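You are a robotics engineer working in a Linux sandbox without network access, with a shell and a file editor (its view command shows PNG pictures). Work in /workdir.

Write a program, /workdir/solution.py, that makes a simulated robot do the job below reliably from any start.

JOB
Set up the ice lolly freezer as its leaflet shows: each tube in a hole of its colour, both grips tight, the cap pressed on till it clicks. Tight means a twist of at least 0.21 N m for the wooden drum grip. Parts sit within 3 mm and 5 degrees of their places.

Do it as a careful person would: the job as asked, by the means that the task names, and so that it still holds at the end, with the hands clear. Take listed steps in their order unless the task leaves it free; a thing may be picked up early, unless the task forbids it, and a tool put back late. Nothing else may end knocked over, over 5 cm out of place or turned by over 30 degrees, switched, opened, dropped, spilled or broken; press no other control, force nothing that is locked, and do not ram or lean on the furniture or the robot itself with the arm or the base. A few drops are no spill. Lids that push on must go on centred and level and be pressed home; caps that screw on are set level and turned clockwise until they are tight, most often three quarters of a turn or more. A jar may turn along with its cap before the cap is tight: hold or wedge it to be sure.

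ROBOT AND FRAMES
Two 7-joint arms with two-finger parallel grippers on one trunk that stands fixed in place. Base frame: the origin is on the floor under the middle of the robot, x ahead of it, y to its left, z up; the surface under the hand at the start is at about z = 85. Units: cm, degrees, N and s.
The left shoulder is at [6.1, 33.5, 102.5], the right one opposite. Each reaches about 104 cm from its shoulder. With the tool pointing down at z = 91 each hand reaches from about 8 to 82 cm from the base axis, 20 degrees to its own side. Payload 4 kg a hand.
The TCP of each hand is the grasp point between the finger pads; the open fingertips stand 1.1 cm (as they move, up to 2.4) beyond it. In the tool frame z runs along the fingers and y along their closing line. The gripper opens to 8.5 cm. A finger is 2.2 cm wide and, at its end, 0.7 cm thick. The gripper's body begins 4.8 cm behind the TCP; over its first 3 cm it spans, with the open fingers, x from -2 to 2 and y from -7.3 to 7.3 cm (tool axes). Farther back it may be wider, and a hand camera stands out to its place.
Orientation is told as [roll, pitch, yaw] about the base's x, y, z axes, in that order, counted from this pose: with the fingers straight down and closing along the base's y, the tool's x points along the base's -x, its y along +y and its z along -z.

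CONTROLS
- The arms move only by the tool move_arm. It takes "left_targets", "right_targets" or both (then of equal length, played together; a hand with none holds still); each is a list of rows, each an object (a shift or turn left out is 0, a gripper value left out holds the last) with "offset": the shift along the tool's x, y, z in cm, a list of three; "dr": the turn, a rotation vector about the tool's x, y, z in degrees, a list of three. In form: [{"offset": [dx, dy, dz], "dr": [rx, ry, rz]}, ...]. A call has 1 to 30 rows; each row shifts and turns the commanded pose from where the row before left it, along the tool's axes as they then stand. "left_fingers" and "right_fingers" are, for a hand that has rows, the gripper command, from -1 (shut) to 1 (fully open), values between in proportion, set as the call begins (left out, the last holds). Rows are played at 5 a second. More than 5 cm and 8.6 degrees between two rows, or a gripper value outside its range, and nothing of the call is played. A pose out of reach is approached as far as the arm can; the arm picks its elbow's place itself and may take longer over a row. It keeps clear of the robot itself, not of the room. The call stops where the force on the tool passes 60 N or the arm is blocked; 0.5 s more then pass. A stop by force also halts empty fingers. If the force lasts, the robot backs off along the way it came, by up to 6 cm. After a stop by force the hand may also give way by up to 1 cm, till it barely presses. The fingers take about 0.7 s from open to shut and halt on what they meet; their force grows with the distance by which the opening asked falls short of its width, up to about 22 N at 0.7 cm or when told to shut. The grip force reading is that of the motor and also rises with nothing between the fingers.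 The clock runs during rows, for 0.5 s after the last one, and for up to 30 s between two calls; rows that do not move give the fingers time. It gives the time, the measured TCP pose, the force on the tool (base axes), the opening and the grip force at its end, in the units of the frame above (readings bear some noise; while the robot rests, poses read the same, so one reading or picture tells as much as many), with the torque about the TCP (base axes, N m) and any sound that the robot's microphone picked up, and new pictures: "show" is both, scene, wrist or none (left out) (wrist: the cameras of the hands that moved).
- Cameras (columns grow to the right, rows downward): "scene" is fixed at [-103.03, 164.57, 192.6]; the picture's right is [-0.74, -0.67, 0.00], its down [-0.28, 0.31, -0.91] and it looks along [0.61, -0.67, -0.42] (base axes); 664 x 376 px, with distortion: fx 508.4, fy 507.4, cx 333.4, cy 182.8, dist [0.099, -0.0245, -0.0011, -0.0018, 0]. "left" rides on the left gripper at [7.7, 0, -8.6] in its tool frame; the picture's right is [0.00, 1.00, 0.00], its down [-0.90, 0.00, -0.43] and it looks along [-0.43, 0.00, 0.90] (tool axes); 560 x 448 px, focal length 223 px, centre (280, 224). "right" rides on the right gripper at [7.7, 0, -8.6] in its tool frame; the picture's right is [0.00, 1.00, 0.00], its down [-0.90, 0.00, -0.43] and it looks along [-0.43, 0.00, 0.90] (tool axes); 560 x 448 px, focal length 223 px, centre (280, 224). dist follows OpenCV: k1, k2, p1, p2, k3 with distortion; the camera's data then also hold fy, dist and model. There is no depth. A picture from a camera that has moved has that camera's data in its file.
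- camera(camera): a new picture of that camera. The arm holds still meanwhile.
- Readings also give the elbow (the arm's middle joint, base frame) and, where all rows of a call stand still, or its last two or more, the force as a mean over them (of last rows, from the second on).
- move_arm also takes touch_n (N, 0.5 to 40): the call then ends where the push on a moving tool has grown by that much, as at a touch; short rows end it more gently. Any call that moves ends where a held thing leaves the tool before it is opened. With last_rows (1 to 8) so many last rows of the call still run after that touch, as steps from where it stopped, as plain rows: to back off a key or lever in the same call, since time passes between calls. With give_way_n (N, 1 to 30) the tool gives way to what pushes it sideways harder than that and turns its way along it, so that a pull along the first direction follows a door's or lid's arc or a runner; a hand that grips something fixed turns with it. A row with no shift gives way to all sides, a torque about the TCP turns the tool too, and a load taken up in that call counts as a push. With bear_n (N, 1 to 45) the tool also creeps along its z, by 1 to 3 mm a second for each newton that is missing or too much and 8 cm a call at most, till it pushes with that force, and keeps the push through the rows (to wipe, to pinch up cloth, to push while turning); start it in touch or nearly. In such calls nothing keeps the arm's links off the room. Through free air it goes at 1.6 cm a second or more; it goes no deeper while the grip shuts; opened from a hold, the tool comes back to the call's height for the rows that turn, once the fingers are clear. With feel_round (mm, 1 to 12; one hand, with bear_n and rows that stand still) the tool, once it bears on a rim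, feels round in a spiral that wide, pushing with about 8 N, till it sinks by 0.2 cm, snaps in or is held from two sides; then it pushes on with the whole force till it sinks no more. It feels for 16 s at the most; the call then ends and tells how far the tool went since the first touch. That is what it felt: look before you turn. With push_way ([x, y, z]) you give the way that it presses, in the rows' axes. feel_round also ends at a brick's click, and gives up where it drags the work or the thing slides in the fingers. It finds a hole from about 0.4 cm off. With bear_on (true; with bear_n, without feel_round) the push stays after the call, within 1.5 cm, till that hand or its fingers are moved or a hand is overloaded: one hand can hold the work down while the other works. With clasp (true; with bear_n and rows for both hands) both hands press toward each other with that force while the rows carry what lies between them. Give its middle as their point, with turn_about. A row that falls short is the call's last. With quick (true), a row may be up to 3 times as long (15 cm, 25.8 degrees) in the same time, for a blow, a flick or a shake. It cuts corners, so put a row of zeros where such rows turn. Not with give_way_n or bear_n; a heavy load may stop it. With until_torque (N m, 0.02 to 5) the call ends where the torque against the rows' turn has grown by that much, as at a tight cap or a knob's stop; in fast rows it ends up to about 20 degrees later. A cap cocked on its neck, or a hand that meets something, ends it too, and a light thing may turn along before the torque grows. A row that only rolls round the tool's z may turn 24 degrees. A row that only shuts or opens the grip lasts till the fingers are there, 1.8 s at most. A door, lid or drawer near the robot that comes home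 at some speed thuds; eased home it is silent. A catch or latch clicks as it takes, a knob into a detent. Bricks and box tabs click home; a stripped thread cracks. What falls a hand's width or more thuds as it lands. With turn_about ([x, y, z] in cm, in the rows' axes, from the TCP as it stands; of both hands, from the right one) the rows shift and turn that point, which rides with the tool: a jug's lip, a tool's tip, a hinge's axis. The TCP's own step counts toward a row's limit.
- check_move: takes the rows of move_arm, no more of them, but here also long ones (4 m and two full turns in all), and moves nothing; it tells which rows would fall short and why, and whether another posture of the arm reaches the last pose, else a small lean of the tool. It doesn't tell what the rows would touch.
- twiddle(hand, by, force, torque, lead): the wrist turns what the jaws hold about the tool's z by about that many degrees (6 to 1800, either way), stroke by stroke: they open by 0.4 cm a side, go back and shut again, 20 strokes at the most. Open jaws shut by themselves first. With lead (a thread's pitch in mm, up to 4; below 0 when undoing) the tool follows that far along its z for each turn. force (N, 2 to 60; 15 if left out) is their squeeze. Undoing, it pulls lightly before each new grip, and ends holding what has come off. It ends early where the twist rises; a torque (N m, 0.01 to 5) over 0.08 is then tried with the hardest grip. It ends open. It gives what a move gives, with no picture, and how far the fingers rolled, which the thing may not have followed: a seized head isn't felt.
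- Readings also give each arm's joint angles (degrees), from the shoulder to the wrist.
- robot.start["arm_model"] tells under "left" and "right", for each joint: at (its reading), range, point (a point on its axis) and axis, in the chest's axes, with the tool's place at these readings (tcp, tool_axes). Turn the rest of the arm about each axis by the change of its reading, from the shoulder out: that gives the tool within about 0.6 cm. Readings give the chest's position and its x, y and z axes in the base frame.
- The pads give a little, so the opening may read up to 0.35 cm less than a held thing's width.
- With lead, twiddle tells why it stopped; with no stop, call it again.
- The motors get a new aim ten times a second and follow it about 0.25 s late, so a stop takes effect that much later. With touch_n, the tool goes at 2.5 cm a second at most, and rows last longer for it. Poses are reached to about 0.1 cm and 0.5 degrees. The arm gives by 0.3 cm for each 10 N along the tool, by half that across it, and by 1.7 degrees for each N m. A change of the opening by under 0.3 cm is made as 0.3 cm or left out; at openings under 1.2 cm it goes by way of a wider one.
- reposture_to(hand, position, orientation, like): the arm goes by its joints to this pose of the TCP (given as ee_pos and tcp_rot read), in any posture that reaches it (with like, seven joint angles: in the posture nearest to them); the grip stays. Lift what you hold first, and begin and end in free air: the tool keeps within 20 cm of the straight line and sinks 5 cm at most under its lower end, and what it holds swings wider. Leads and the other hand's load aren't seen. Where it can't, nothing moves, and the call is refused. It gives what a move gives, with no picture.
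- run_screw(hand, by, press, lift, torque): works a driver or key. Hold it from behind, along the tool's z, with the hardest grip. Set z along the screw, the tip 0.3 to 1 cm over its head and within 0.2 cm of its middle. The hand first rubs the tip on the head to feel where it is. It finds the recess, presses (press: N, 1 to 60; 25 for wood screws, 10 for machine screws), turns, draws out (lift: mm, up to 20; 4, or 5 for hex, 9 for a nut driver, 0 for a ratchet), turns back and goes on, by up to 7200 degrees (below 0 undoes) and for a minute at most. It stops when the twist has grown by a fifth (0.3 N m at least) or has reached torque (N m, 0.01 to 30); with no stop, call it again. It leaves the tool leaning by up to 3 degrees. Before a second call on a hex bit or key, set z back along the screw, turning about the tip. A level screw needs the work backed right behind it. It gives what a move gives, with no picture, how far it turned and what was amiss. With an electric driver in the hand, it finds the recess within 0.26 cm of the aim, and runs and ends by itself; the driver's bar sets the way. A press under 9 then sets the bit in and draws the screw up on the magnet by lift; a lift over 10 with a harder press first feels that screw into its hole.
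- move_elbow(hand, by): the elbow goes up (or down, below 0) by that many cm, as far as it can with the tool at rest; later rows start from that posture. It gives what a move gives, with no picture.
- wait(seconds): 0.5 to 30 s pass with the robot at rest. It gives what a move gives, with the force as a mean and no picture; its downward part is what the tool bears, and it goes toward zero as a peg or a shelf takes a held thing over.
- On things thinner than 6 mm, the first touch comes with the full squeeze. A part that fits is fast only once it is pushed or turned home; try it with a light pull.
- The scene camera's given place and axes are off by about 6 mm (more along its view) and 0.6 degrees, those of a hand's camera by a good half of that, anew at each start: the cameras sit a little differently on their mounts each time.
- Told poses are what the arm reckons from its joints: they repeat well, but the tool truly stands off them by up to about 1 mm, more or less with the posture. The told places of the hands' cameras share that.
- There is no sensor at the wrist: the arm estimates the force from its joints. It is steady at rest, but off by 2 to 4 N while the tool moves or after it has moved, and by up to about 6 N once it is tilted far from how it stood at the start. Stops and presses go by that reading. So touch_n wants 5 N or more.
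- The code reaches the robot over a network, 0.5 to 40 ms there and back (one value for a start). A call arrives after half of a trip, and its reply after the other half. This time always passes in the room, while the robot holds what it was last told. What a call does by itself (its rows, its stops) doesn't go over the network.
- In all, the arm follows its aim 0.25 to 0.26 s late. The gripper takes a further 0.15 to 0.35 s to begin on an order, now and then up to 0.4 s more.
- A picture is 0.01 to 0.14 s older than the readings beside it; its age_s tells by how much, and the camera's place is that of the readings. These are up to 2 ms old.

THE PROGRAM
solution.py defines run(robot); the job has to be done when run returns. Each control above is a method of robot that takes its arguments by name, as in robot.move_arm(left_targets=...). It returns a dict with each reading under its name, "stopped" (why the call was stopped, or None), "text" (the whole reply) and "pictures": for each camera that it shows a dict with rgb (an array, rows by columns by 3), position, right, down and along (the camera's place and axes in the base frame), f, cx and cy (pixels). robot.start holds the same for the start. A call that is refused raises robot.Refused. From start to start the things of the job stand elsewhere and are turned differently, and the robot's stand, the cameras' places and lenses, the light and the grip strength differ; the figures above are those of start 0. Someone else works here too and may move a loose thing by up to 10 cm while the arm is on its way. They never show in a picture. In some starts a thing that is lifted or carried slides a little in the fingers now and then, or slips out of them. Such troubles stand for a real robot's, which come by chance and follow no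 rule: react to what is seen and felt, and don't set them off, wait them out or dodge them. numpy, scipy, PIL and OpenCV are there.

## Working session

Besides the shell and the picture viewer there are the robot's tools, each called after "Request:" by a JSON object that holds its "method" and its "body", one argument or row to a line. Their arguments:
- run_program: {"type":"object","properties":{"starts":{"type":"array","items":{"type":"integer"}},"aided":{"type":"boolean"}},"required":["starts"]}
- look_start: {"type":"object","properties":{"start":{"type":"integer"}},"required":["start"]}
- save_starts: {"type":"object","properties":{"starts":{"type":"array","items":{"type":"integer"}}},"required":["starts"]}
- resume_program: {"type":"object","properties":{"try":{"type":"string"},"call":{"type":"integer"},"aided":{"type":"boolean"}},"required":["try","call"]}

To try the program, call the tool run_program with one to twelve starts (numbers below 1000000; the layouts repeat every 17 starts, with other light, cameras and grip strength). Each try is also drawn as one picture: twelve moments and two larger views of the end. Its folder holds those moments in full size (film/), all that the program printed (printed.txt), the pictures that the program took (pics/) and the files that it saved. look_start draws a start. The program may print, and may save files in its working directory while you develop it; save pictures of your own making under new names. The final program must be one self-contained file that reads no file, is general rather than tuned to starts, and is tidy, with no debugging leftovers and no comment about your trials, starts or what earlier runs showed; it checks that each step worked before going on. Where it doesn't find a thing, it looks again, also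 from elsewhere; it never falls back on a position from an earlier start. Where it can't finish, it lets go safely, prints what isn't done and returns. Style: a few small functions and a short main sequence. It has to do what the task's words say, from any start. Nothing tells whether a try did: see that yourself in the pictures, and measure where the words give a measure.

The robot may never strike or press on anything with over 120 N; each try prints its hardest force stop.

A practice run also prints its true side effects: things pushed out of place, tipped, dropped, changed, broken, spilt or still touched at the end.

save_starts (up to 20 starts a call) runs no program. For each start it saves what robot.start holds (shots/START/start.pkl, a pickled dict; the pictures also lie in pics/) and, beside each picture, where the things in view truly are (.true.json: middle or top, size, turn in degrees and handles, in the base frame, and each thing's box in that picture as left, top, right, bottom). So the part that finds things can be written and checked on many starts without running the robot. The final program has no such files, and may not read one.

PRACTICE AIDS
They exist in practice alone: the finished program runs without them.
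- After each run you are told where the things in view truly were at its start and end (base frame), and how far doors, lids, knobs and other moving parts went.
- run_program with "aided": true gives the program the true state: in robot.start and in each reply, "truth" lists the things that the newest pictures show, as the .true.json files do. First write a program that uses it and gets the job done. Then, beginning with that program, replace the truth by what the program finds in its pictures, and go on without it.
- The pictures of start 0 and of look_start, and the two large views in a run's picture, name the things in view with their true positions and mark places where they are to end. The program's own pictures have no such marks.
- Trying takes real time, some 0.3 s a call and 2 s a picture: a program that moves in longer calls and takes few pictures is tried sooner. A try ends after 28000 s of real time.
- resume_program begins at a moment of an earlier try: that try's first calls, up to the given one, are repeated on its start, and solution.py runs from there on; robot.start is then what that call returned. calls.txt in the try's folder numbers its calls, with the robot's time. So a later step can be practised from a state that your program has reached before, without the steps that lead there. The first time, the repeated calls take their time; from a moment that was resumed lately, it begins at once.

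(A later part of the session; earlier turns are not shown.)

```bash
cd /workdir; cat src/c_vision.py
```

```text
# ------------------------------------------------------------------ seeing

HUES = {'red': (3, 11), 'orange': (24, 6), 'green': (120, 45), 'brown': (21, 5),
        'yellow': (46, 8), 'blue': (208, 25)}       # degrees: middle and spread


def likeness(rgb, colour):
    """How well pixels match a part's colour, from 0 to 1."""
    hue, saturation, value = np.moveaxis(cv2.cvtColor(rgb.clip(0, 1), cv2.COLOR_RGB2HSV), -1, 0)
    if colour == 'dark':
        return np.clip((0.55 - value) / 0.25, 0, 1)
    if colour in ('white', 'steel'):
        return np.clip((0.42 - saturation) / 0.15, 0, 1) * np.clip(value / 0.15 - 1, colour == 'steel', 1)
    middle, spread = HUES[colour]
    off = (hue - middle + 180) % 360 - 180
    return np.exp(-0.5 * (off / spread) ** 2) * np.clip(saturation / 0.1 - 1, 0, 1) * np.clip(value / 0.06 - 1, 0, 1)


class Picture:
    """A white-balanced picture of a hand camera, with the camera's pose."""

    def __init__(self, raw, mount, opening=8.5):
        self.told = pose(raw['position'], np.stack([raw['right'], raw['down'], raw['along']], -1))
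        self.focus, self.centre = raw['f'], np.array([raw['cx'], raw['cy']])
        self.mount = mount            # the camera's correction, shared by all its pictures
        self.opening = opening
        rgb = raw['rgb'].astype(np.float32) / 255
        top = rgb.max(-1)
        grey = rgb[(top > 0.27) & (top < 0.96) & (rgb.min(-1) > 0.75 * top)]
        self.rgb = rgb / np.median(grey / grey.mean(1, keepdims=True), 0) if len(grey) > 500 else rgb

    @property
    def pose(self):
        return self.told @ self.mount

    @property
    def eye(self):
        return self.pose[:3, 3]

    def project(self, points):
        camera = self.pose
        local = (points - camera[:3, 3]) @ camera[:3, :3]
        return self.centre + self.focus * local[..., :2] / np.maximum(local[..., 2:], 1e-3)

    def shows(self, points):
        """Whether points lie in the picture and not behind the fingers."""
        u, v = np.moveaxis((self.project(points) - self.centre) / self.focus, -1, 0)
        depth = (points - self.eye) @ self.pose[:3, 2]
        between = (v < 0.7) & (abs(u) * np.minimum(depth, 13.7) < self.opening / 2 + 0.35)
        return (abs(u) < 1.23) & (v > -0.98) & ((v < 0.1) | between)

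    def sample(self, pixels):
        return cv2.remap(self.rgb, pixels.astype(np.float32), None, cv2.INTER_CUBIC)


def silhouette(kind, eye):
    """Points, tangents and normals of the turned body's outline as seen from eye, in its own axes."""
    corners = np.array(kind.profile, float)
    knots = np.vstack([np.linspace(a, b, int(abs(b - a)[0] / 0.25) + 1, endpoint=False)
                       for a, b in zip(corners, corners[1:])] + [corners[-1]])
    out = heading(np.arange(0, 360, 7.5))
    grid = knots[:, :1, None] * UP + knots[:, 1:, None] * out
    along, around = unit(np.diff(grid, axis=0)), np.cross(UP, out) + 0 * grid[1:]
    normals, middles = np.cross(around, along), (grid[1:] + grid[:-1]) / 2
    facing = dot(normals, eye - middles)
    side = (facing > 0) & ((np.roll(facing, 1, 1) <= 0) | (np.roll(facing, -1, 1) <= 0))
    rim = (facing[1:] > 0) != (facing[:-1] > 0)
    points = np.vstack([middles[side], grid[1:-1][rim]])
    rays = eye - points
    reach = (knots[:, :1] - points[:, 2]) / (rays[:, 2] + 1e-9)
    passing = np.linalg.norm(points[:, :2] + reach[..., None] * rays[:, :2], axis=-1)
    seen = ~((reach > 0) & (passing < knots[:, 1:] - 0.03)).any(0)
    return (points[seen], np.vstack([along[side], around[1:][rim]])[seen],
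            np.vstack([normals[side], (normals[1:] + normals[:-1])[rim]])[seen])


def outline(thing, eye):
    """Points, tangents, outward normals and colours of the edges that should show from eye."""
    kind, eye = thing.kind, apply(inverse(thing.pose), eye[None])[0]
    parts = [(points, np.cross(UP, normals), normals, np.full(len(points), colour))
             for points, normals, colour in kind.lines if not kind.colour or unit(eye - points[0])[2] > 0.4]
    if kind.colour:
        points, tangents, normals = silhouette(kind, eye)
        parts.append((points, tangents, normals, np.where(points[:, 2] >= kind.painted, kind.colour, None)))
    points, tangents, normals, colours = map(np.concatenate, zip(*parts))
    points, tangents, normals, colours = (a[points[:, 2] >= thing.sunk] for a in (points, tangents, normals, colours))
    axes = thing.pose[:3, :3].T
    return apply(thing.pose, points), tangents @ axes, normals @ axes, colours


def evidence(thing, picture, reach):
    """For each outline point: the picture's normal there, the offset of the best edge and its weight."""
    points, tangents, normals, colours = outline(thing, picture.eye)
    pixels = picture.project(points)
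    shown = picture.shows(points)
    if shown.mean() < 0.5:
        return None
    points, tangents, normals, colours, pixels = (a[shown] for a in (points, tangents, normals, colours, pixels))
    along = unit(picture.project(points + 0.01 * tangents) - pixels)
    across = along[:, ::-1] * [1, -1]
    across *= np.sign(dot(across, picture.project(points + 0.01 * normals) - pixels))[:, None]
    width = max(0.9, reach * picture.focus / np.linalg.norm(points - picture.eye, axis=1).mean())
    steps = 0.5 * np.arange(-int(4 * width) - 5, int(4 * width) + 6)
    line = pixels[:, None] + steps[:, None] * across[:, None]
    left, right = picture.sample(line + 0.7 * along[:, None]), picture.sample(line - 0.7 * along[:, None])
    strip = (left + right) / 2
    jump = np.linalg.norm(strip[:, 5:-3] - strip[:, 3:-5], axis=-1)
    skew = np.linalg.norm(left - right, axis=-1)[:, 4:-4]
    weight = jump ** 2 / (jump ** 2 + 2 * skew ** 2 + 0.03 ** 2 + (0.25 * jump.max(1, keepdims=True)) ** 2)
    for colour in set(colours) - {None}:
        like = likeness(strip[colours == colour], colour)
        weight[colours == colour] *= (0.1 + 0.9 * like[:, :-8]) * (1 - 0.4 * like[:, 8:])
    before, middle, after = jump[:, :-2], jump[:, 1:-1], jump[:, 2:]
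    offset = steps[5:-5] + 0.25 * (after - before) / np.maximum(2 * middle - before - after, 1e-6)
    weight = weight[:, 1:-1] * ((middle >= before) & (middle > after)) * np.exp(-0.5 * (offset / width) ** 2)
    best = np.arange(len(points)), weight.argmax(1)
    return points, across, offset[best] * (weight[best] > 0), weight[best]


def body_colour(thing, picture):
    """For a lying thing, how well its painted and its bare part show their colours, from 0 to 1."""
    kind = thing.kind
    if not (thing.lying and kind.painted):
        return 1
    match = 1
    for colour, ends in (('steel', (0.3, kind.painted - 0.3)), (kind.colour, (kind.painted + 0.5, kind.length - 0.5))):
        rgb = picture.sample(picture.project(thing.point(np.linspace(*ends, 12)[None, :, None])))
        match *= min(1, 0.2 + 1.6 * likeness(rgb, colour).mean())
    return match


def support(thing, pictures, reach=0):
    """How well the better half of the pictures bear out the thing's outline, from 0 to 1."""
    scores = []
    for picture in pictures:
        if found := evidence(thing, picture, reach):
            _, across, _, weight = found
            sides = np.clip(across @ heading(np.arange(0, 360, 60))[:, :2].T, 0, 1) ** 4 + 1e-3
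            scores.append(np.exp(np.log(weight @ sides / sides.sum(0) + 0.02).mean()) * body_colour(thing, picture))
    scores.sort(reverse=True)
    count = max(min(len(pictures), 2), (len(scores) + 1) // 2)
    return sum(scores[:count]) / count


def fit(thing, pictures, spread, axes=np.eye(3), reaches=(0.4, 0.3, 0.2, 0.1, 0, 0)):
    """Move the thing onto its edges in the pictures.

    spread tells how far it may be off: three shifts and three turns (rad) about the given axes,
    and, where the camera's mount is to be found too, six more for that.
    """
    spread = np.r_[spread, np.zeros(12 - len(spread))]
    thing, total = replace(thing), np.zeros(12)
    for reach in reaches:
        pivot = pose(thing.middle, axes)
        normal, pull = np.eye(12), -total
        for picture in pictures:
            if not (found := evidence(thing, picture, reach)):
                continue
            points, across, offset, weight = found
            moves = []
            for about, sign in ((pivot, 1), (picture.pose, -1)):
                moves += [sign * axis + 0 * points for axis in about[:3, :3].T]
                moves += [sign * np.cross(axis, points - about[:3, 3]) for axis in about[:3, :3].T]
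            slope = dot(picture.project(points + 1e-3 * np.array(moves)) - picture.project(points), across).T
            slope *= 1e3 * spread
            normal += slope.T * weight @ slope
            pull += slope.T * weight @ offset
        step = np.linalg.solve(normal, pull)
        total += step
        thing.pose = pivot @ nudge((step * spread)[:6]) @ inverse(pivot) @ thing.pose
        pictures[0].mount[:] = pictures[0].mount @ nudge((step * spread)[6:])
    thing.score = support(thing, pictures)
    return thing


def doubled(vectors):
    """Plane vectors with their angle doubled, so that opposite ones agree."""
    x, y = vectors[..., 0], vectors[..., 1]
    return np.stack([x * x - y * y, 2 * x * y], -1)


def level_maps(pictures, grid, colours):
    """What the pictures show on a level grid of points: the edges' direction, and each colour."""
    total, count = 0, 0
    for picture in pictures:
        rgb, shown = picture.sample(picture.project(grid)), picture.shows(grid)[..., None]
        slopes = np.stack(np.gradient(rgb, axis=(0, 1)), -1)
        edges = doubled(slopes).sum(2) / ((slopes ** 2).sum((2, 3))[..., None] + 0.035 ** 2)
        total += shown * np.dstack([edges] + [likeness(rgb, colour) for colour in colours])
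        count += shown
    return (total / np.maximum(count, 1.5)).astype(np.float32)


def resting(kind, floor, lying):
    """The pose of a kind that stands or lies at the origin, on a floor of that height."""
    if not lying:
        return pose((0, 0, floor + kind.lift))
    (s0, r0), (s1, r1) = kind.rests_on
    rest = turn(Y, 90 - np.degrees(np.arctan2(r1 - r0, s1 - s0)))
    return pose((-kind.length / 2, 0, floor + r0 - s0 * rest[2, 2])) @ rest


def guesses(kind, rest, pictures, area, count, cell=0.18):
    """The shifts and turns of a resting pose, within an area (two corners), that look most like the kind."""
    model = Thing(kind, rest)
    points, _, normals, colours = outline(model, rest[:3, 3] + 1e3 * UP + 1e-3)
    level = model.middle[2] if model.lying else points[:, 2].max()
    near = abs(points[:, 2] - level) < 1.6
    points, normals, colours = points[near, :2], unit(normals[near, :2]), colours[near]
    names, size = sorted(set(colours) - {None}), np.linalg.norm(points, axis=1).max()
    half = int(size / cell) + 5
    x, y = (np.arange(low - half * cell, high + half * cell, cell) for low, high in zip(*area))
    maps = level_maps(pictures, np.stack(np.meshgrid(x, y, level, indexing='ij'), -1)[:, :, 0], names)

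    def match(channels, places, values):
        stamp = np.zeros((2 * half + 1, 2 * half + 1, values.shape[1]), np.float32)
        np.add.at(stamp, tuple(np.round(places / cell + half).astype(int).T), values)
        return cv2.matchTemplate(channels, cv2.GaussianBlur(stamp, (0, 0), 0.7), cv2.TM_CCORR)

    yaws, responses = np.arange(0, 360, 45 / size) if size > 3 else [0], []
    for yaw in yaws:
        p, n = (a @ turn(UP, yaw)[:2, :2].T for a in (points, normals))
        responses.append(match(maps[..., :2], p, doubled(n) / len(p)))
        if names:
            paint = (colours[:, None] == names) / (colours != None).sum()
            contrast = match(maps[..., 2:], np.vstack([p - 0.4 * n, p + 0.5 * n]), np.vstack([paint, -paint]))
            responses[-1] *= 0.2 + contrast.clip(0, 0.5)
    best, which = np.max(responses, 0), np.argmax(responses, 0)
    peaks = sorted(np.argwhere(best == cv2.dilate(best, np.ones((11, 11)))), key=lambda at: -best[tuple(at)])
    return [Thing(kind, pose((x[i + half], y[j + half], 0)) @ turn(UP, yaws[which[i, j]]) @ rest, best[i, j])
            for i, j in peaks[:count]]


STANDING, LYING = (1, 1, 0.5, 0, 0, 0.1), (1, 1, 0.5, 0.03, 0.03, 0.2)       # spreads for fit
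SURE = 0.33                                                                  # a score to act on


def find(kinds, pictures, area, count=14, floors=(TABLE_TOP, BOARD_TOP)):
    """The things of these kinds that stand or lie in an area, the surest first."""
    found = []
    for kind, floor, lying in product(kinds, floors, (False, True)):
        if lying and not kind.rests_on:
            continue
        for guess in guesses(kind, resting(kind, floor, lying), pictures, area, count):
            flipped = pose(guess.middle) @ turn(UP, 180) @ pose(-guess.middle) @ guess.pose
            for start in [guess] + lying * [replace(guess, pose=flipped)]:
                if support(start, pictures, 0.3) > 0.7 * SURE:
                    thing = fit(start, pictures, LYING if lying else STANDING)
                    if thing.score > SURE and abs(thing.middle - start.middle)[2] < 0.7:
                        found.append(thing)
    kept = []
    for thing in sorted(found, key=lambda thing: -thing.score):
        if not any(overlap(thing, other) for other in kept):
            kept.append(thing)
    return kept


def overlap(one, other):
    """Whether the axes of two things run so near each other that only one of them can be real."""
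    a, b = (thing.point(np.linspace(0, thing.kind.length, 12)[:, None]) for thing in (one, other))
    return np.linalg.norm(a[:, None] - b, axis=-1).min() < 0.6 * (one.kind.girth + other.kind.girth)
```

```bash
cd /workdir; cat src/d_arm.py
```

```text
# ------------------------------------------------------------------ the arms

CAMERA = np.array([7.7, 0, -8.6])         # in the tool's axes
UPPER_ARM, FOREARM, WRIST = 42.1, 31.4, 31


def finger_tips(opening):
    """How far the fingertips stand beyond the TCP."""
    return np.interp(opening, (3, 5, 7, 8.5), (2.4, 2.15, 1.7, 1.1))


def hand_balls(opening):
    """Balls (x, y, z, radius) that fill the gripper, its camera and the wrist, in the tool's axes."""
    tips, half = finger_tips(opening), opening / 2
    side = [(x, half + 0.35, tips - 0.35, 0.36) for x in (-0.75, 0, 0.75)]
    side += [(x, half + 0.6, tips - back, 0.62) for x in (-0.5, 0.5) for back in (1.2, 2.1, 3)]
    side += [(x, y, z, r) for x in (-0.45, 0.45) for y, z, r in (
        (half + 1.8, tips - 4.8, 1.2), (0.6 * half + 3.1, -4.8, 1.5), (0.3 * half + 4.5, -7.5, 1.55))]
    side += [(0, 1.8, -7, 2.1), (8.2, 1, -10.3, 1.8)]
    middle = [(5, 0, -12.5, 2), (0, 0, -12, 3.9), (0, 0, -20, 6), (0, 0, -29, 5.5)]
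    return np.vstack([side, np.multiply(side, (1, -1, 1, 1)), middle])


def skin(thing):
    """Balls of no size all over a thing."""
    out = heading(np.arange(0, 360, 30))
    points = [(x, y, z) + np.sign(out.round(3)) * (long, wide, 0) + radius * out
              for x, y, low, high, long, wide, radius in thing.kind.blocks for z in np.r_[low:high:2.5, high]]
    return np.pad(apply(thing.pose, np.vstack(points)), ((0, 0), (0, 1)))


def gaps(tools, balls, things):
    """For each block of the things and each tool pose, the gap to the balls that ride with the tool."""
    result = []
    for thing in things:
        x, y, z = np.moveaxis(apply(inverse(thing.pose) @ tools, balls[:, :3]), -1, 0)
        for x0, y0, low, high, long, wide, radius in thing.kind.blocks:
            aside = np.hypot((abs(x - x0) - long).clip(0), (abs(y - y0) - wide).clip(0)) - radius
            above = np.maximum(low - z, z - high)
            result.append((np.hypot(aside.clip(0), above.clip(0)) - balls[:, 3]).min(-1))
    return np.array(result)


def crowding(tools, balls, things):
    """A cost that grows as the hand comes near things, without end where it would touch one."""
    gap = gaps(tools, balls, things)
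    return np.where(gap > 0.2, np.exp(-gap.clip(0) / 0.45), np.inf).sum(0)


def angle_about(axis, a, b):
    return np.degrees(np.arctan2(dot(np.cross(a, b), axis), dot(a, b)))


class Arm:
    """One arm: where it is, what it holds, and its moves."""

    def __init__(self, robot, side, things):
        self.robot, self.side, self.things = robot, side, things
        self.sign = 1 if side == 'left' else -1
        self.shoulder = np.array([6.1, 33.5 * self.sign, 102.5])
        self.home = frame((35, 56 * self.sign, 120), -UP, X)
        self.mount = np.eye(4)
        self.held = None          # a Thing whose pose is in the tool's axes
        self.by_waist = False
        self.other, self.found = None, []
        self.read(robot.start)
        self.aim, self.opening = self.pose, self.width

    def read(self, reply):
        self.reply = reply
        axes = Rotation.from_euler('xyz', reply[self.side + '_tcp_rot'], degrees=True).as_matrix() @ DOWN
        self.pose = pose(reply[self.side + '_ee_pos'], axes)
        self.joints = np.array(reply[self.side + '_joint angles'])
        self.width = reply[self.side + '_gripper_width']

    def call(self, control, **arguments):
        """Run a control; tell why it stopped early, if it did."""
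        self.read(getattr(self.robot, control)(**arguments))
        if self.reply['stopped']:
            self.aim = self.pose
        if self.held and self.width < self.opening - 0.8:
            name, self.held, self.opening = self.held.kind.name, None, self.width
            raise Trouble(f'the {name} has left the fingers')
        return self.reply['stopped']

    def rows(self, rows, **options):
        return self.call('move_arm', **{self.side + '_targets': rows}, **options)

    def fingers(self, opening):
        self.rows([{}], **{self.side + '_fingers': float(np.clip(opening / 4.25 - 1, -1, 1))})
        self.opening = self.width

    def picture(self):
        self.rows([{}])
        return Picture(self.robot.camera(camera=self.side)['pictures'][self.side], self.mount, self.width)

    def posture(self, tools):
        """The joint angles that reach tool poses with the elbow up."""
        z = tools[..., :3, 2]
        span = tools[..., :3, 3] - WRIST * z - self.shoulder
        distance, hinge = np.linalg.norm(span, axis=-1, keepdims=True), unit(np.cross(UP, span))
        cosine = ((UPPER_ARM ** 2 + distance ** 2 - FOREARM ** 2) / (2 * UPPER_ARM * distance)).clip(-1, 1)
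        upper = cosine * unit(span) + np.sqrt(1 - cosine ** 2) * np.cross(unit(span), hinge)
        fore = unit(span - UPPER_ARM * upper)
        bend = unit(np.cross(fore, z))
        return np.stack([-self.sign * angle_about(UP, Y, hinge), angle_about(hinge, UP, upper), 0 * cosine[..., 0],
                         angle_about(hinge, upper, fore), self.sign * angle_about(fore, hinge, bend),
                         angle_about(bend, fore, z), self.sign * angle_about(z, -bend, tools[..., :3, 1])], -1)

    def strain(self, tools):
        """A cost that grows near the joints' limits, without end beyond them."""
        joints = self.posture(tools)
        room = np.minimum(joints - (-120, -100, -1, 24, -150, 12, -168), (120, 100, 1, 140, 150, 113, 168) - joints)
        room = np.delete(room, 2, -1)
        return np.where(room > 0, 0.3 * np.exp(-room.clip(0) / 8), np.inf).sum(-1)

    def tool_at(self, joints):
        start = self.robot.start
        model = start['arm_model'][self.side]
        result = pose(start['chest position'], np.transpose(start['chest axes']))
        for point, axis, angle in zip(np.array(model['point']), model['axis'], (joints - model['at']).T):
            result = result @ pose(point) @ turn(unit(np.array(axis)), angle) @ pose(-point)
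        return result @ pose(model['tcp'], np.transpose(model['tool_axes']))

    def obstacles(self, parked=False):
        """All that the hand has to keep clear of, the other arm's hand and shoulder included."""
        other = self.other
        hand = Kind('hand', extras=[(x, y, z - r, z + r, 0, 0, r) for x, y, z, r in hand_balls(other.opening)])
        return self.things + [Thing(hand, other.home if parked else other.pose), Thing(SHOULDER, pose(other.shoulder))]

    def route(self, goal):
        """Joint angles to go by, so that hand and load keep clear on the way to the goal."""
        balls = np.vstack([hand_balls(self.opening)] + ([skin(self.held)] if self.held else []))
        ends, obstacles = np.array([self.pose, goal]), self.obstacles()
        wanted = min(2, gaps(self.tool_at(np.array([self.joints, self.posture(goal)])), balls, obstacles).min() - 0.3)
        inward = unit((self.shoulder - ends[:, :3, 3]) * (1, 1, 0))
        widest, best = min(0.8, wanted), None
        for rise, pull in ((0, 0), (4, 0), (8, 0), (11, 0), (4, 7), (8, 7), (11, 7), (14, 7), (8, 14), (14, 14), (20, 22)):
            first, last = pose(rise * UP + pull * inward) @ ends
            for stops in ([last, goal], [first, goal], [first, last, goal]) if rise else ([goal],):
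                if np.isfinite(self.strain(np.array(stops))).all():
                    chain = np.vstack([self.joints, self.posture(np.array(stops))])
                    path = self.tool_at(np.linspace(chain[:-1], chain[1:], 40).reshape(-1, 7))
                    gap = gaps(path, balls, obstacles).min()
                    if gap > widest and path[:, 2, 3].min() > ends[:, 2, 3].min() - 3:
                        widest, best = gap, chain
                    if widest > wanted:
                        return best
        if best is None:
            raise Trouble('there is no clear way for the hand')
        return best

    def fly(self, goal):
        """Go by the joints through free air to a tool pose."""
        chain = self.route(goal)
        hops = [np.linspace(a, b, int(abs(b - a)[:6].max() / 60) + 2)[1:] for a, b in zip(chain, chain[1:])]
        hops = np.vstack(hops)
        for joints, tool in zip(hops, [*self.tool_at(hops)[:-1], goal]):
            orientation = Rotation.from_matrix(tool[:3, :3] @ DOWN).as_euler('xyz', degrees=True)
            try:
                if stopped := self.call('reposture_to', hand=self.side, position=tool[:3, 3].tolist(),
                                        orientation=orientation.tolist(), like=joints.tolist()):
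                    raise Trouble(f'the arm was stopped: {stopped}')
                self.aim = tool
            except self.robot.Refused:
                for between in self.tool_at(np.linspace(self.joints, joints, 5)[1:-1]):
                    self.slide(between, 3)
                self.slide(tool, 3)

    def slide(self, goal, step=2.0, touch=None):
        """Go straight to a tool pose, step cm a row; tell whether a touch ended it."""
        change = inverse(self.aim) @ goal
        spin = Rotation.from_matrix(change[:3, :3]).as_rotvec(degrees=True)
        count = int(max(np.linalg.norm(change[:3, 3]) / step, np.linalg.norm(spin) / 4)) + 1
        rows = [{'offset': (change[:3, 3] @ turn(spin, i / count)[:3, :3] / count).tolist(),
                 'dr': (spin / count).tolist()} for i in range(count)]
        for first in range(0, count, 30):
            if stopped := self.rows(rows[first:first + 30], **({'touch_n': touch} if touch else {})):
                if touch:
                    return True
                raise Trouble(f'the arm was stopped: {stopped}')
        self.aim = goal
        if np.linalg.norm((self.pose - goal)[:3, 3]) > (1.5 if touch else 0.6):
            self.aim = self.pose
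            raise Trouble('the hand fell short')
        return False

    def shift(self, offset, step=2.0, touch=None):
        return self.slide(pose(offset) @ self.aim, step, touch)

    @property
    def parked(self):
        return np.linalg.norm((self.pose - self.home)[:3, 3]) < 1

    def park(self):
        if not self.parked:
            self.fly(self.home)

    def look(self, target, distance, lean=(0, 0, 0), facing=0):
        """A picture of a point from above, with the camera on the hand's side given by facing if it can be."""
        self.other.park()
        tilts, turns = np.mgrid[0:55:5, -180:180:15].reshape(2, -1)
        z = unit(np.tan(np.radians(tilts))[:, None] * unit((target - self.shoulder) * (1, 1, 0)) + lean - UP)
        tools = frame(target - distance * z, z, heading(facing + turns)) @ pose(-CAMERA)
        cost = 0.03 * tilts + 0.01 * abs(turns) + self.strain(tools)
        cost += crowding(tools, hand_balls(self.opening) + (0, 0, 0, 1.5), self.obstacles())
        if np.isinf(cost.min()):
            raise Trouble('a place cannot be looked at')
        self.fly(tools[cost.argmin()])
        return self.picture()
```

```bash
cd /workdir; cat src/e_handling.py
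```

```text
# ------------------------------------------------------------------ taking and placing

FINGER = 1.1              # half a finger's width
SLACK = 1.1               # the fingers open this much wider than what they take or let go of
HOVER = 12.5              # the hand comes down on a loose thing, and lifts it, by this much
HANDOVER = np.array([38, 0, 118])


@dataclass
class Seat:
    """Where a kind belongs: its pose in the axes of a base, and how far it is sunk into that."""
    kind: Kind
    base: Thing
    place: np.ndarray
    depth: float

    @property
    def pose(self):
        return self.base.pose @ self.place


@dataclass
class Grasp:
    hold: np.ndarray          # the thing's pose in the tool's axes
    width: float
    cost: float = 0
    by_waist: bool = False    # held so, it cannot be put in; the other hand has to take it over


def grasps(kind, lying):
    """The ways to take a kind: by its head, the hand leaning more or less, or by its waist if it lies."""
    def hold(height, lean, depth, width):
        return pose((0, 0, finger_tips(width) - depth)) @ turn(Y, 180 - lean) @ pose(-height * UP)

    def deepest(height, lean, dip=0):
        """How far the fingertips may pass the axis of the lying thing and keep off the floor."""
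        cos, sin, _ = abs(heading(lean))
        return (Thing(kind, resting(kind, 0, True)).point(height)[2] - 0.3 - dip - FINGER * cos) / sin

    def by_head(tips, lean, cost):
        cos, sin, _ = abs(heading(lean))
        depth, width = min(FINGER, deepest(tips, lean)) if lying else 0.5, 2 * kind.radius(tips + 0.5)
        return Grasp(hold(tips + depth * cos + FINGER * sin, lean, depth, width), width, cost)

    def by_waist(height, lean, roll, cost):
        width = 2 * kind.radius(height)
        depth = min(1.5, deepest(height, lean, (width + SLACK + 0.7) / 2 * abs(heading(roll)[1])))
        return Grasp(hold(height, lean, depth, width) @ turn(UP, roll), width, cost if depth > 0.25 else np.inf, True)

    if kind is PLATE:
        level = by_head(kind.tips[0], 0, 0)
        return [replace(level, hold=level.hold @ turn(UP, spin)) for spin in range(0, 180, 15)]
    if not lying:
        return [by_head(tips, lean, 0.03 * abs(lean) + 0.3 * rank)
                for rank, tips in enumerate(kind.tips) for lean in (0, 10, -10, 20, -20, 30, -30)]
    leans = (90, -90, 105, -105, -75, 120, -120, 135, -135)
    return ([by_waist(height, lean, roll, 0.02 * abs(abs(lean) - 90) + 0.06 * abs(roll) + 0.25 * rank)
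             for (rank, height), lean, roll in product(enumerate(kind.waists), leans, (0, 15, -15))]
            + [by_head(kind.tips[0], lean, 0.04 * abs(lean)) for lean in (45, -45, 60, -60)])


def way_off(thing, tools):
    """The direction in which the hand comes to a thing and leaves: along its own axis, unless the thing stands."""
    return UP + 0 * tools[..., :3, 2] if thing.pose[2, 2] > 0.95 else -tools[..., :3, 2]


def best_turn(arm, thing, grasp, distance, obstacles):
    """The cost of the best tool pose round a thing, coming from a distance, and that pose's turn."""
    on_floor = thing.lying and not arm.other.held
    spins = np.arange(0, 360, 180 if thing.kind is PLATE or on_floor else 15)
    tools = thing.pose @ turn(UP, spins) @ inverse(grasp.hold)
    path = pose(np.multiply.outer((0, 0.12, 0.25, 0.45, 0.7, 1), distance * way_off(thing, tools))) @ tools
    cost = arm.strain(path).max(0) + 0.01 * (tools[:, :3, 0] @ X + 1)
    balls = hand_balls(grasp.width + SLACK)
    if on_floor:
        cost += np.where(gaps(path[2:], skin(Thing(thing.kind, grasp.hold)), obstacles).min((0, 1)) > 0, 0, np.inf)
    free = np.isfinite(cost)
    if free.any():
        cost[free] += crowding(path[:, free], balls, obstacles).max(0)
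    return cost.min(), turn(UP, spins[cost.argmin()])


def seat_turn(arm, seat, grasp):
    return best_turn(arm, Thing(seat.kind, seat.pose), grasp, seat.depth + 3, arm.things)


def plan(arms, things, seat):
    """The best arm, thing, grasp and turn to take one of the things so that it can reach the seat, if any."""
    best, choice = np.inf, None
    for arm, lying in product(arms, {thing.lying and not arms[0].other.held for thing in things}):
        handed_on = lying and min(grasp.cost + seat_turn(arm.other, seat, grasp)[0] for grasp in grasps(seat.kind, False))
        for grasp in grasps(seat.kind, lying):
            onward = handed_on + 2 * (arm.side == 'left') if grasp.by_waist else seat_turn(arm, seat, grasp)[0]
            onward += grasp.cost + 0.15 * arm.parked
            for thing in things:
                if (thing.lying == lying or arm.other.held) and onward < best:
                    obstacles = [other for other in arm.obstacles(parked=not arm.other.held) if other is not thing]
                    cost, spin = best_turn(arm, thing, grasp, HOVER, obstacles)
                    if onward + cost < best:
                        best, choice = onward + cost, (arm, thing, grasp, spin)
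    return choice


def take(arm, thing, grasp, spin, spread):
    """Come up to the thing, finding it anew at two stops, and shut the fingers on it."""
    def tool(distance):
        there = thing.pose @ spin @ inverse(grasp.hold)
        return pose(distance * way_off(thing, there)) @ there

    arm.fingers(grasp.width + SLACK)
    arm.fly(tool(HOVER))
    pictures = []
    try:
        for distance in (4, 0):
            pictures.append(arm.picture())
            seen = fit(thing, pictures, spread)
            if support(seen, pictures[-1:]) < 0.75 * SURE:
                raise Trouble(f'the {thing.kind.name} is not where it was')
            thing.pose = seen.pose
            if arm.slide(tool(distance), *((2.0, None) if distance else (0.5, 8))):
                raise Trouble(f'the fingers met something on the way to the {thing.kind.name}')
        arm.fingers(0)
        if abs(arm.width - grasp.width) > 0.4:
            arm.fingers(grasp.width + SLACK)
            raise Trouble(f'the fingers did not shut on the {thing.kind.name}')
    except Trouble:
        arm.slide(tool(HOVER))
        raise
    arm.held = Thing(thing.kind, inverse(arm.pose) @ thing.pose @ spin)
    arm.held.pose[1, 3], arm.by_waist = 0, grasp.by_waist
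    return tool(HOVER)


def check_hold(arm, picture):
    """Find how the held thing sits in the fingers now: it may have slid."""
    held, tool = arm.held, arm.pose
    starts = [replace(held, pose=pose(-sag * UP) @ tool @ turn(Y, swing) @ held.pose)
              for sag in (0, 0.3, 0.6, 1, 1.5) for swing in (0, 4, -4, 9, -9)]
    spread = (0.15, 0.02, 0.3, 0.003, 0.03, 0.03)
    fits = [fit(start, [picture], spread, tool[:3, :3], (0.15, 0.1, 0, 0))
            for start in starts[:1] + sorted(starts, key=lambda start: -support(start, [picture], 0.15))[:2]]
    best = max(fits, key=lambda thing: thing.score + 0.04 * (thing is fits[0]))
    if best.score > 0.75 * SURE:
        held.pose = inverse(tool) @ best.pose


def let_go(arm, way):
    arm.held = None
    arm.fingers(arm.opening + SLACK)
    arm.shift(way)


def hand_over(giver, seat):
    """The other hand takes by its head what the giver holds by its waist."""
    taker, axis = giver.other, giver.held.pose[:3, 2]
    rise = 90 - np.degrees(np.arccos(-axis[2])) / 2
    head = heading(rise) @ np.array([-giver.sign * Y, UP, X])
    shown = frame(HANDOVER, head, X) @ pose(-seat.kind.length / 2 * UP)
    tools = shown @ turn(UP, np.array([0, 180])) @ turn(UP, 90) @ inverse(giver.held.pose)
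    giver.fly(tools[tools[:, 2, 2].argmin()])
    check_hold(giver, giver.picture())
    thing = Thing(seat.kind, giver.pose @ giver.held.pose)
    if not (choice := plan([taker], [thing], seat)):
        raise Trouble(f'the other hand cannot take the {seat.kind.name} over')
    take(*choice, (0.15, 0.15, 0.15, 0.02, 0.02, 0.02))
    away = -giver.pose[:3, 2]
    let_go(giver, 9 * unit(away - (away @ head) * head))
    giver.park()
    return taker


def lower(arm, goal, depth):
    """Sink the held thing gently to the tool's goal; tell how far short of it a touch stopped it."""
    for height, step in ((max(depth - 1, 0.6), 0.15), (0.6, 0.5), (-0.15, 0.1)):
        drop = (arm.aim - goal)[2, 3] - height
        if drop > 0.05 and arm.shift(-drop * UP, step, touch=6):
            break
    return (arm.pose - goal)[2, 3]


def insert(arm, seat):
    """Bring the held thing over its seat, look at both again, sink it in and let go."""
    arm.other.park()
    cost, spin = seat_turn(arm, seat, Grasp(arm.held.pose, arm.opening))
    if np.isinf(cost):
        raise Trouble(f'the hand cannot bring the {seat.kind.name} to its place')
    above = pose((seat.depth + 3) * UP)
    arm.fly(above @ seat.pose @ spin @ inverse(arm.held.pose))
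    picture = arm.picture()
    check_hold(arm, picture)
    if seat.base.kind is PLATE:
        seen = fit(seat.base, [picture], (0.5, 0.5, 0.03, 0, 0, 0.02))
        if seen.score < 0.75 * SURE:
            raise Trouble('the plate is not where it was')
        seat = replace(seat, base=seen)
    goal = seat.pose @ spin @ inverse(arm.held.pose)
    arm.slide(pose((seat.depth + 0.5) * UP) @ goal, 1)
    if lower(arm, goal, seat.depth) > 0.45:
        arm.rows([{}] * 2, bear_n=7, feel_round=4, push_way=(-UP @ arm.pose[:3, :3]).tolist())
        arm.aim = arm.pose
        if lower(arm, goal, seat.depth) > 0.45:
            arm.shift(0.5 * UP)
            arm.slide(above @ goal)
            raise Trouble(f'the {seat.kind.name} does not go in')
    let_go(arm, 4 * UP)
    pictures = [arm.picture()]
    arm.slide(pose(max(seat.depth + 3, 7) * UP) @ goal)
    return seat, pictures + [arm.picture()]
```

```bash
cd /workdir; cat src/f_job.py; cat hooks.py; cat build.sh; cat ed.py; cat resume.py; cat lg.sh
```

```text
# ------------------------------------------------------------------ the job

LOOSE = {GRIP: 2, BASKET: 1, CAP: 1, CUP: 1, **dict.fromkeys(TUBES, 4)}


class Bench:
    """The two arms and all that is known to stand in their reach."""

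    def __init__(self, robot):
        self.things = [Thing(TABLE, np.eye(4))]
        self.placed = []
        self.left, self.right = self.arms = [Arm(robot, side, self.things) for side in ('left', 'right')]
        self.left.other, self.right.other = self.right, self.left
        self.surveys = 0

    def loose(self, kind):
        """The things of a kind that are still to be placed; of more than there can be, the surest."""
        things = [thing for thing in self.things if thing.kind is kind and thing not in self.placed]
        left = LOOSE.get(kind, 1) - sum(thing.kind is kind for thing in self.placed)
        return sorted(things, key=lambda thing: -thing.score)[:left]

    def the(self, kind):
        for thing in self.things:
            if thing.kind is kind:
                return thing
        raise Trouble(f'the {kind.name} was not found')


def settle(thing, rack):
    """Set a loose thing down on the table, or on the rack's board where that is under it."""
    points = skin(thing)[:, :3]
    x, y, _, _, long, wide, _ = BOARD
    over = (abs(apply(inverse(rack.pose), points)[:, :2] - (x, y)) < (long - 0.5, wide - 0.5)).all(1)
    thing.pose[2, 3] += (np.where(over, BOARD_TOP, TABLE_TOP) - points[:, 2]).max()


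def survey(bench, arm):
    """Look over an arm's half of the table, each time from a little elsewhere, and list what is there."""
    bench.surveys += 1
    rows, half, large = ((10, 34, 58), (24, 78), (DRUM, PLATE)) if arm.sign > 0 else ((10, -14, -38), (-55, 24), (RACK,))
    spots = [(32, y) for y in rows] + [(52, y) for y in rows[::-1]]
    arm.fingers(8.5)
    pictures = [arm.look((x, y, TABLE_TOP) + 3 * heading(137 * bench.surveys), 39) for x, y in spots]
    found = find(LOOSE, pictures, [(10, half[0]), (68, half[1])])
    for kind in set(large) - {thing.kind for thing in bench.placed}:
        found += find([kind], pictures, [(15, min(rows) - 15), (65, max(rows) + 15)], 2, [BOARD_TOP])[:1]
    for thing in found:
        if thing.kind is RACK and thing.pose[0, 0] < 0:
            thing.pose = thing.pose @ turn(UP, 180)
    bench.things[:] = [thing for thing in bench.things if thing in bench.placed or thing not in arm.found] + found
    arm.found = found
    for thing, rack in product(found, bench.things):
        if thing.kind in LOOSE and rack.kind is RACK:
            rack.pose[2, 3] = BOARD_TOP + RACK.lift
            settle(thing, rack)


def calibrate(arm, plate):
    """Find how the arm's camera truly sits, from views of the plate's rings from all round."""
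    out = angle_about(UP, X, plate.middle - arm.shoulder)
    pictures, seen = [], plate
    for facing, lean, distance in ((0, None, 30), (55, 150, 24), (110, 90, 26), (110, -90, 24),
                                   (-55, -150, 26), (-110, -90, 26), (-110, 90, 24)):
        lean = 0 * UP if lean is None else 0.4 * heading(out + lean)
        pictures.append(arm.look(plate.middle, distance, lean, out + facing))
        seen = fit(seen, pictures, STANDING + (0.3, 0.3, 0.4, 0.006, 0.006, 0.006), reaches=(0.7, 0.5, 0.3, 0.2, 0.1, 0, 0))
    if min(support(seen, [picture]) for picture in pictures) < SURE:
        arm.mount[:] = np.eye(4)
        raise Trouble('the views of the plate do not agree')
    return seen


def measure_drum(bench):
    drum = bench.the(DRUM)
    drum.pose[2, 3] = BOARD_TOP + DRUM.lift
    out = angle_about(UP, X, drum.middle - bench.left.shoulder)
    pictures = [bench.left.look(drum.middle, 27, facing=out + facing) for facing in (0, 90, 180, -90)]
    seen = fit(drum, pictures, (1, 1, 0.03, 0, 0, 0.1), reaches=(0.7, 0.5, 0.3, 0.2, 0.1, 0, 0))
    if seen.score < 1.5 * SURE:
        raise Trouble('the drum is not where it was')
    drum.pose = seen.pose
    return drum


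def sight(bench, kind, place, distance):
    """Look straight down at a feature near a place in the plate's axes: how well it shows, and where."""
    plate = bench.the(PLATE)
    target = (plate.pose @ pose(place))[:3, 3]
    picture = bench.left.look(target + kind.length * UP, distance, facing=angle_about(UP, X, target - plate.middle + 1e-3 * X))
    base = fit(plate, [picture], (0.5, 0.5, 0.03, 0, 0, 0.02))
    seen = fit(Thing(kind, base.pose @ pose(place), sunk=kind.length - 1.6), [picture], (0.1, 0.1, 0, 0, 0, 0), reaches=(0.1, 0.1, 0, 0))
    return seen.score, (inverse(base.pose) @ seen.pose)[:3, 3] if seen.score > SURE else place


def in_hand(bench, things, seat):
    """Have one of the things held by its head, unless a hand holds one already; tell which arm has it."""
    arm = next((arm for arm in bench.arms if arm.held), None)
    if not arm:
        while not (choice := plan(bench.arms, things, seat)):
            make_room(bench, things)
        arm, thing, *_ = choice
        arm.other.park()
        lifted = take(*choice, (1, 1, 0.1, 0.01 * thing.lying, 0.01 * thing.lying, 0.2))
        bench.things.remove(thing)
        arm.slide(lifted)
    return hand_over(arm, seat) if arm.by_waist else arm


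def make_room(bench, things):
    """Stand the tube that is most in the way of the things in a free hole of the rack."""
    def distance(place, others):
        return min((np.linalg.norm((place - other.middle)[:2]) for other in others), default=np.inf)

    rack = bench.the(RACK)
    tubes = [thing for kind in TUBES for thing in bench.loose(kind) if thing not in things and not thing.lying]
    holes = [hole for hole in RACK_HOLES if distance(apply(rack.pose, hole[None])[0], bench.things[1:]) > 2]
    tubes = [tube for tube in tubes if distance(tube.middle, things) < 11]
    if tubes and holes:
        tube = min(tubes, key=lambda tube: distance(tube.middle, things))
        hole = max(holes, key=lambda hole: distance(apply(rack.pose, hole[None])[0], things))
        seat = Seat(tube.kind, rack, pose(hole - RACK.lift * UP), RACK.lift)
        if distance(seat.pose[:3, 3], things) > distance(tube.middle, things) + 2:
            return put(bench, in_hand(bench, [tube], seat), seat)
    raise Trouble('the next part is not in sight and in reach')


def put(bench, arm, seat):
    """Put the held thing in its seat and check that it sits there."""
    seat, pictures = insert(arm, seat)
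    thing = Thing(seat.kind, seat.pose, sunk=seat.depth if seat.depth > 3 else -np.inf)
    tilt = 0.03 * (seat.kind is PLATE)
    seen = fit(thing, pictures, (0.3, 0.3, 0.3, tilt, tilt, 0.03))
    bench.things.append(seen)
    if seen.score < 0.75 * SURE or np.linalg.norm(seen.middle - thing.middle) > 0.45 or seen.pose[2, 2] < np.cos(np.radians(1.2)):
        raise Trouble(f'the {seat.kind.name} does not sit in its place')
    return seen


def install(bench, seat):
    bench.placed.append(put(bench, in_hand(bench, bench.loose(seat.kind), seat), seat))
    return bench.placed[-1]


def tighten(bench, grip):
    """Screw a grip that stands on its stud down till the wrist feels the torque."""
    arm, grasp = bench.left, grasps(GRIP, False)[0]
    arm.other.park()
    tools = grip.pose @ turn(UP, np.arange(0, 360, 15)) @ inverse(grasp.hold)
    tool = tools[abs(arm.posture(tools)[:, 6]).argmin()]
    arm.fingers(grasp.width + SLACK)
    arm.fly(pose(7 * UP) @ tool)
    arm.slide(tool, 1)
    for _ in range(6):
        stopped = arm.call('twiddle', hand=arm.side, by=900, force=15, torque=0.3, lead=1.25)
        if stopped:
            break
    arm.aim, arm.opening = arm.pose, arm.width
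    arm.shift(8 * UP)
    if 'torque' not in (stopped or ''):
        raise Trouble('the grip does not come tight')


def press(bench, cap):
    """Push the cap down with the fingertips till it clicks."""
    arm = bench.left
    arm.other.park()
    grasp = Grasp(pose((0, 0, finger_tips(1.5))) @ turn(Y, 180) @ pose(-CAP.length * UP), 1.5)
    _, spin = best_turn(arm, cap, grasp, 5, [thing for thing in bench.things if thing.kind not in (CAP, BASKET)])
    tool = cap.pose @ spin @ inverse(grasp.hold)
    arm.fly(pose(5 * UP) @ tool)
    arm.fingers(1.5)
    arm.slide(pose(0.6 * UP) @ tool)
    heard = False
    for force in (25, 15, 10):
        arm.shift(-2.5 * UP, 0.1, touch=force)
        if heard := 'snap' in arm.reply['text'] or 'click' in arm.reply['text']:
            break
    arm.slide(pose(7 * UP) @ tool)
    if not heard:
        raise Trouble('the cap does not click')


def persist(bench, step, *arguments):
    """Do a step; after trouble, look over the table again and have another go."""
    for attempt in range(4):
        try:
            if attempt and not any(arm.held for arm in bench.arms):
                for arm in bench.arms:
                    survey(bench, arm)
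            return step(bench, *arguments)
        except (Trouble, bench.left.robot.Refused) as trouble:
            print('Trouble:', trouble)
    raise Trouble


def first_look(bench):
    if not bench.surveys:
        survey(bench, bench.left)
    plate = bench.the(PLATE)
    plate.pose = calibrate(bench.left, plate).pose


def fit_plate(bench):
    drum = measure_drum(bench)
    install(bench, Seat(PLATE, drum, pose(0.4 * UP), 1.8))
    bench.placed.append(drum)


def second_look(bench):
    calibrate(bench.right, bench.the(PLATE))
    survey(bench, bench.right)
    survey(bench, bench.left)


def set_grip(bench, stud):
    _, top = sight(bench, STUD, stud, 16)
    seat = Seat(GRIP, bench.the(PLATE), pose(top - 0.9 * UP), 0.9)
    grip = install(bench, seat)
    grip.pose = seat.pose
    return grip


def set_cap(bench):
    _, foot = sight(bench, BASKET, -4.1 * UP, 16)
    return install(bench, Seat(CAP, bench.the(PLATE), pose(foot + 6.7 * UP), 1))


def set_cup(bench):
    _, top = max((sight(bench, HOLDER, top, 26) for top in HOLDER_TOPS), key=lambda seen: seen[0])
    install(bench, Seat(CUP, bench.the(PLATE), pose(top - 4 * UP), 4))


def run(robot):
    bench = Bench(robot)
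    persist(bench, first_look)
    persist(bench, fit_plate)
    persist(bench, second_look)
    plate = bench.the(PLATE)
    for stud in sorted(STUD_TOPS, key=lambda stud: -plate.pose[1, :3] @ stud):
        persist(bench, tighten, persist(bench, set_grip, stud))
    persist(bench, install, Seat(BASKET, plate, pose(-4.1 * UP), 6.1))
    persist(bench, press, persist(bench, set_cap))
    for tube in TUBES:
        for hole, colour in HOLES:
            if colour == tube.colour:
                persist(bench, install, Seat(tube, plate, pose(hole - 8.4 * UP), 8.4))
    persist(bench, set_cup)
    for arm in bench.arms:
        arm.park()


# ================= development hooks (not part of the final program)
import pickle as _pk, time as _tm, traceback as _tb
np.set_printoptions(precision=2, suppress=True, linewidth=200)
_log = {'pics': [], 'fits': []}; START = {}
_now = [0.0]
def _say(*a): print(f'[{_now[0]:.0f}]', *a, flush=True)
def _d(t): return f"{t.kind.name} {t.middle.round(2)} ax{t.pose[:3,2].round(2)} s{t.score:.2f}"
_call = Arm.call
def _call2(self, control, **kw):
    try:
        return _call(self, control, **kw)
    except self.robot.Refused as e:
        _say('REFUSED', e, {k: np.round(v, 1) for k, v in kw.items() if k in ('position', 'orientation', 'like')}, self.other.pose[:3, 3]); raise
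    finally:
        r = self.reply; _now[0] = r['time']
        rows = kw.get(self.side + '_targets', [])
        extra = {k: v for k, v in kw.items() if k in ('touch_n', 'feel_round', 'bear_n', self.side + '_fingers')}
        notes = [l for l in r['text'].split('\n') if l.startswith(('heard', 'stopped', 'fingers rolled', 'strokes')) or 'feel' in l or 'felt' in l or 'short' in l or 'first touch' in l]
        if rows != [{}] or extra:
            _say('   ', self.side[0], control[:6], len(rows), extra or '', self.pose[:3, 3], 'F', np.array(r[self.side + '_contact_force']), 'w', self.width, 'q', self.joints.round().astype(int), *notes)
Arm.call = _call2
_picture = Arm.picture
def _picture2(self):
    p = _picture(self); p.n = len(_log['pics']); p.tool = self.pose
    _log['pics'].append(dict(side=self.side, told=p.told, opening=p.opening, focus=p.focus, centre=p.centre, tool=self.pose, time=_now[0],
                             png=cv2.imencode('.png', np.clip(p.rgb * 255, 0, 255).astype(np.uint8))[1]))
    return p
Arm.picture = _picture2
_fit = fit; _quiet = [0]
def fit(thing, pictures, spread, *a, **k):
    out = _fit(thing, pictures, spread, *a, **k)
    if not _quiet[0]:
        _log['fits'].append(dict(kind=thing.kind.name, start=thing.pose.copy(), end=out.pose.copy(), pics=[p.n for p in pictures], mount=pictures[0].mount.copy(), score=out.score, sunk=thing.sunk, spread=spread))
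        rv = Rotation.from_matrix(out.pose[:3, :3] @ thing.pose[:3, :3].T).as_rotvec(degrees=True)
        _say(f"  fit#{len(_log['fits'])-1}", _d(out), 'moved', out.middle - thing.middle, rv.round(1), 'pics', [p.n for p in pictures])
    return out
def _wrap(name, before=None, after=None, quiet=False):
    f = globals()[name]
    def g(*a, **k):
        if before: _say(name, before(*a, **k))
        t0 = _tm.process_time(); _quiet[0] += quiet
        try: out = f(*a, **k)
        finally: _quiet[0] -= quiet
        if after: _say(name, '->', after(out, *a), f'({_tm.process_time()-t0:.1f}s)')
        return out
    globals()[name] = g
def _hold(h): return f"lean {np.degrees(np.arctan2(h[0,2],-h[2,2])):.1f} foot {h[:3,3].round(2)}"
_wrap('find', quiet=True)
_wrap('survey', after=lambda o, b, a: a.side + ''.join('\n        ' + _d(t) for t in b.things if t not in b.placed))
_wrap('calibrate', after=lambda o, a, p: f"{a.mount[:3,3]} {Rotation.from_matrix(a.mount[:3,:3]).as_rotvec(degrees=True)} {_d(o)}")
_wrap('plan', after=lambda o, *a: o and f"{o[0].side} {_d(o[1])} {_hold(o[2].hold)} spin {np.degrees(np.arctan2(o[3][1,0],o[3][0,0])):.0f}")
_wrap('check_hold', before=lambda a, p: _hold(a.held.pose), after=lambda o, a, p: _hold(a.held.pose))
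_wrap('lower', after=lambda o, a, g, d: f'short {o:.2f} aside {(a.pose-g)[:2,3]}')
_wrap('sight', after=lambda o, *a: f'{o[0]:.2f} {o[1]}')
_wrap('install', before=lambda b, s: '======== ' + s.kind.name, after=lambda o, *a: _d(o))
_KINDS = {k.name: k for k in [*LOOSE, DRUM, PLATE, RACK, TABLE]}
_persist = persist; _steps = []; RESUME = None; STOP_AFTER = 999
def _save(b):
    ix = lambda ts: [b.things.index(t) for t in ts if t in b.things]
    return dict(time=_now[0], things=[(t.kind.name, t.pose.copy(), t.score, t.sunk) for t in b.things], placed=ix(b.placed), surveys=b.surveys,
                arms=[(a.mount.copy(), a.aim.copy(), a.opening, ix(a.found)) for a in b.arms])
def persist(bench, step, *a):
    n = len(_steps)
    if RESUME and n < len(RESUME):
        if n == 0:
            c = RESUME[-1]; bench.things[:] = [Thing(_KINDS[k], p, s, u) for k, p, s, u in c['things']]
            bench.placed[:] = [bench.things[i] for i in c['placed']]; bench.surveys = c['surveys']; _now[0] = c['time']
            for arm, (m, aim, o, f) in zip(bench.arms, c['arms']): arm.mount[:] = m; arm.aim, arm.opening, arm.found = aim, o, [bench.things[i] for i in f]
        _steps.append(RESUME[n]); r = RESUME[n]['result']
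        return None if r is None else bench.placed[r]
    if n >= STOP_AFTER: raise KeyboardInterrupt
    t0 = _now[0]
    out = _persist(bench, step, *a)
    _steps.append(dict(_save(bench), result=bench.placed.index(out) if out in bench.placed else None))
    _say('STEP', n, step.__name__, f'done in {_now[0] - t0:.0f}')
    _pk.dump(_steps, open('steps.pkl', 'wb'))
    return out
_run = run
def run(robot):
    if RESUME: robot.start = dict(START, **{k: v for k, v in robot.start.items()})
    try: _run(robot)
    except KeyboardInterrupt: pass
    except Exception: print(_tb.format_exc()[-700:])
    _pk.dump(_log, open('log.pkl', 'wb'))
    print('\n'.join(['.' * 79] * 0) + ' ' * 3000, '\nEND', _now[0])
#!/bin/bash
cd /workdir; cat src/*.py > solution.py; [ "$1" = final ] || cat hooks.py >> solution.py; python -m py_compile solution.py && wc -l solution.py
def sub(f,a,b):
    f='/workdir/'+(f if '.' in f else __import__('glob').glob(f'/workdir/src/{f}_*.py')[0][9:])
    s=open(f).read(); assert s.count(a)==1,(f,a,s.count(a)); open(f,'w').write(s.replace(a,b))
def between(f,a,b,new):
    f='/workdir/'+(f if '.' in f else __import__('glob').glob(f'/workdir/src/{f}_*.py')[0][9:])
    s=open(f).read(); i=s.index(a); j=s.index(b,i+1) if b else len(s); open(f,'w').write(s[:i]+new+s[j:])
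"""python resume.py RUN STEP [STOP]: build a solution.py that goes on after that step of the run"""
import sys,pickle,base64,subprocess,zlib
run,k=sys.argv[1],int(sys.argv[2])
steps=pickle.load(open(f'runs/{run}/steps.pkl','rb'))[:k+1]
steps=[dict(result=s['result']) for s in steps[:-1]]+steps[-1:] if 0 else steps
st=pickle.load(open(f"shots/{int(run.split('start')[1])%17}/start.pkl",'rb'))
start={k:st[k] for k in ('arm_model','chest position','chest axes')}
subprocess.run('./build.sh')
with open('solution.py','a') as f:
    f.write(f"import base64, zlib\nRESUME, START = _pk.loads(zlib.decompress(base64.b64decode({base64.b64encode(zlib.compress(pickle.dumps((steps,start))))!r})))\n")
    if len(sys.argv)>3: f.write(f"STOP_AFTER = {sys.argv[3]}\n")
t=steps[-1]['time']
print('time',t,[l.strip() for l in open(f'runs/{run}/calls.txt') if l[0].isdigit() and abs(float(l.split()[1])-t)<0.06])
#!/bin/bash
# lg.sh RUN [pattern]: the main lines of a run's log
grep -v '^ *$' /workdir/runs/$1/printed.txt | grep -E "${2:-Trouble|REFUSED|STEP|Error|feel|left the|END}" | cut -c1-${W:-200}
```

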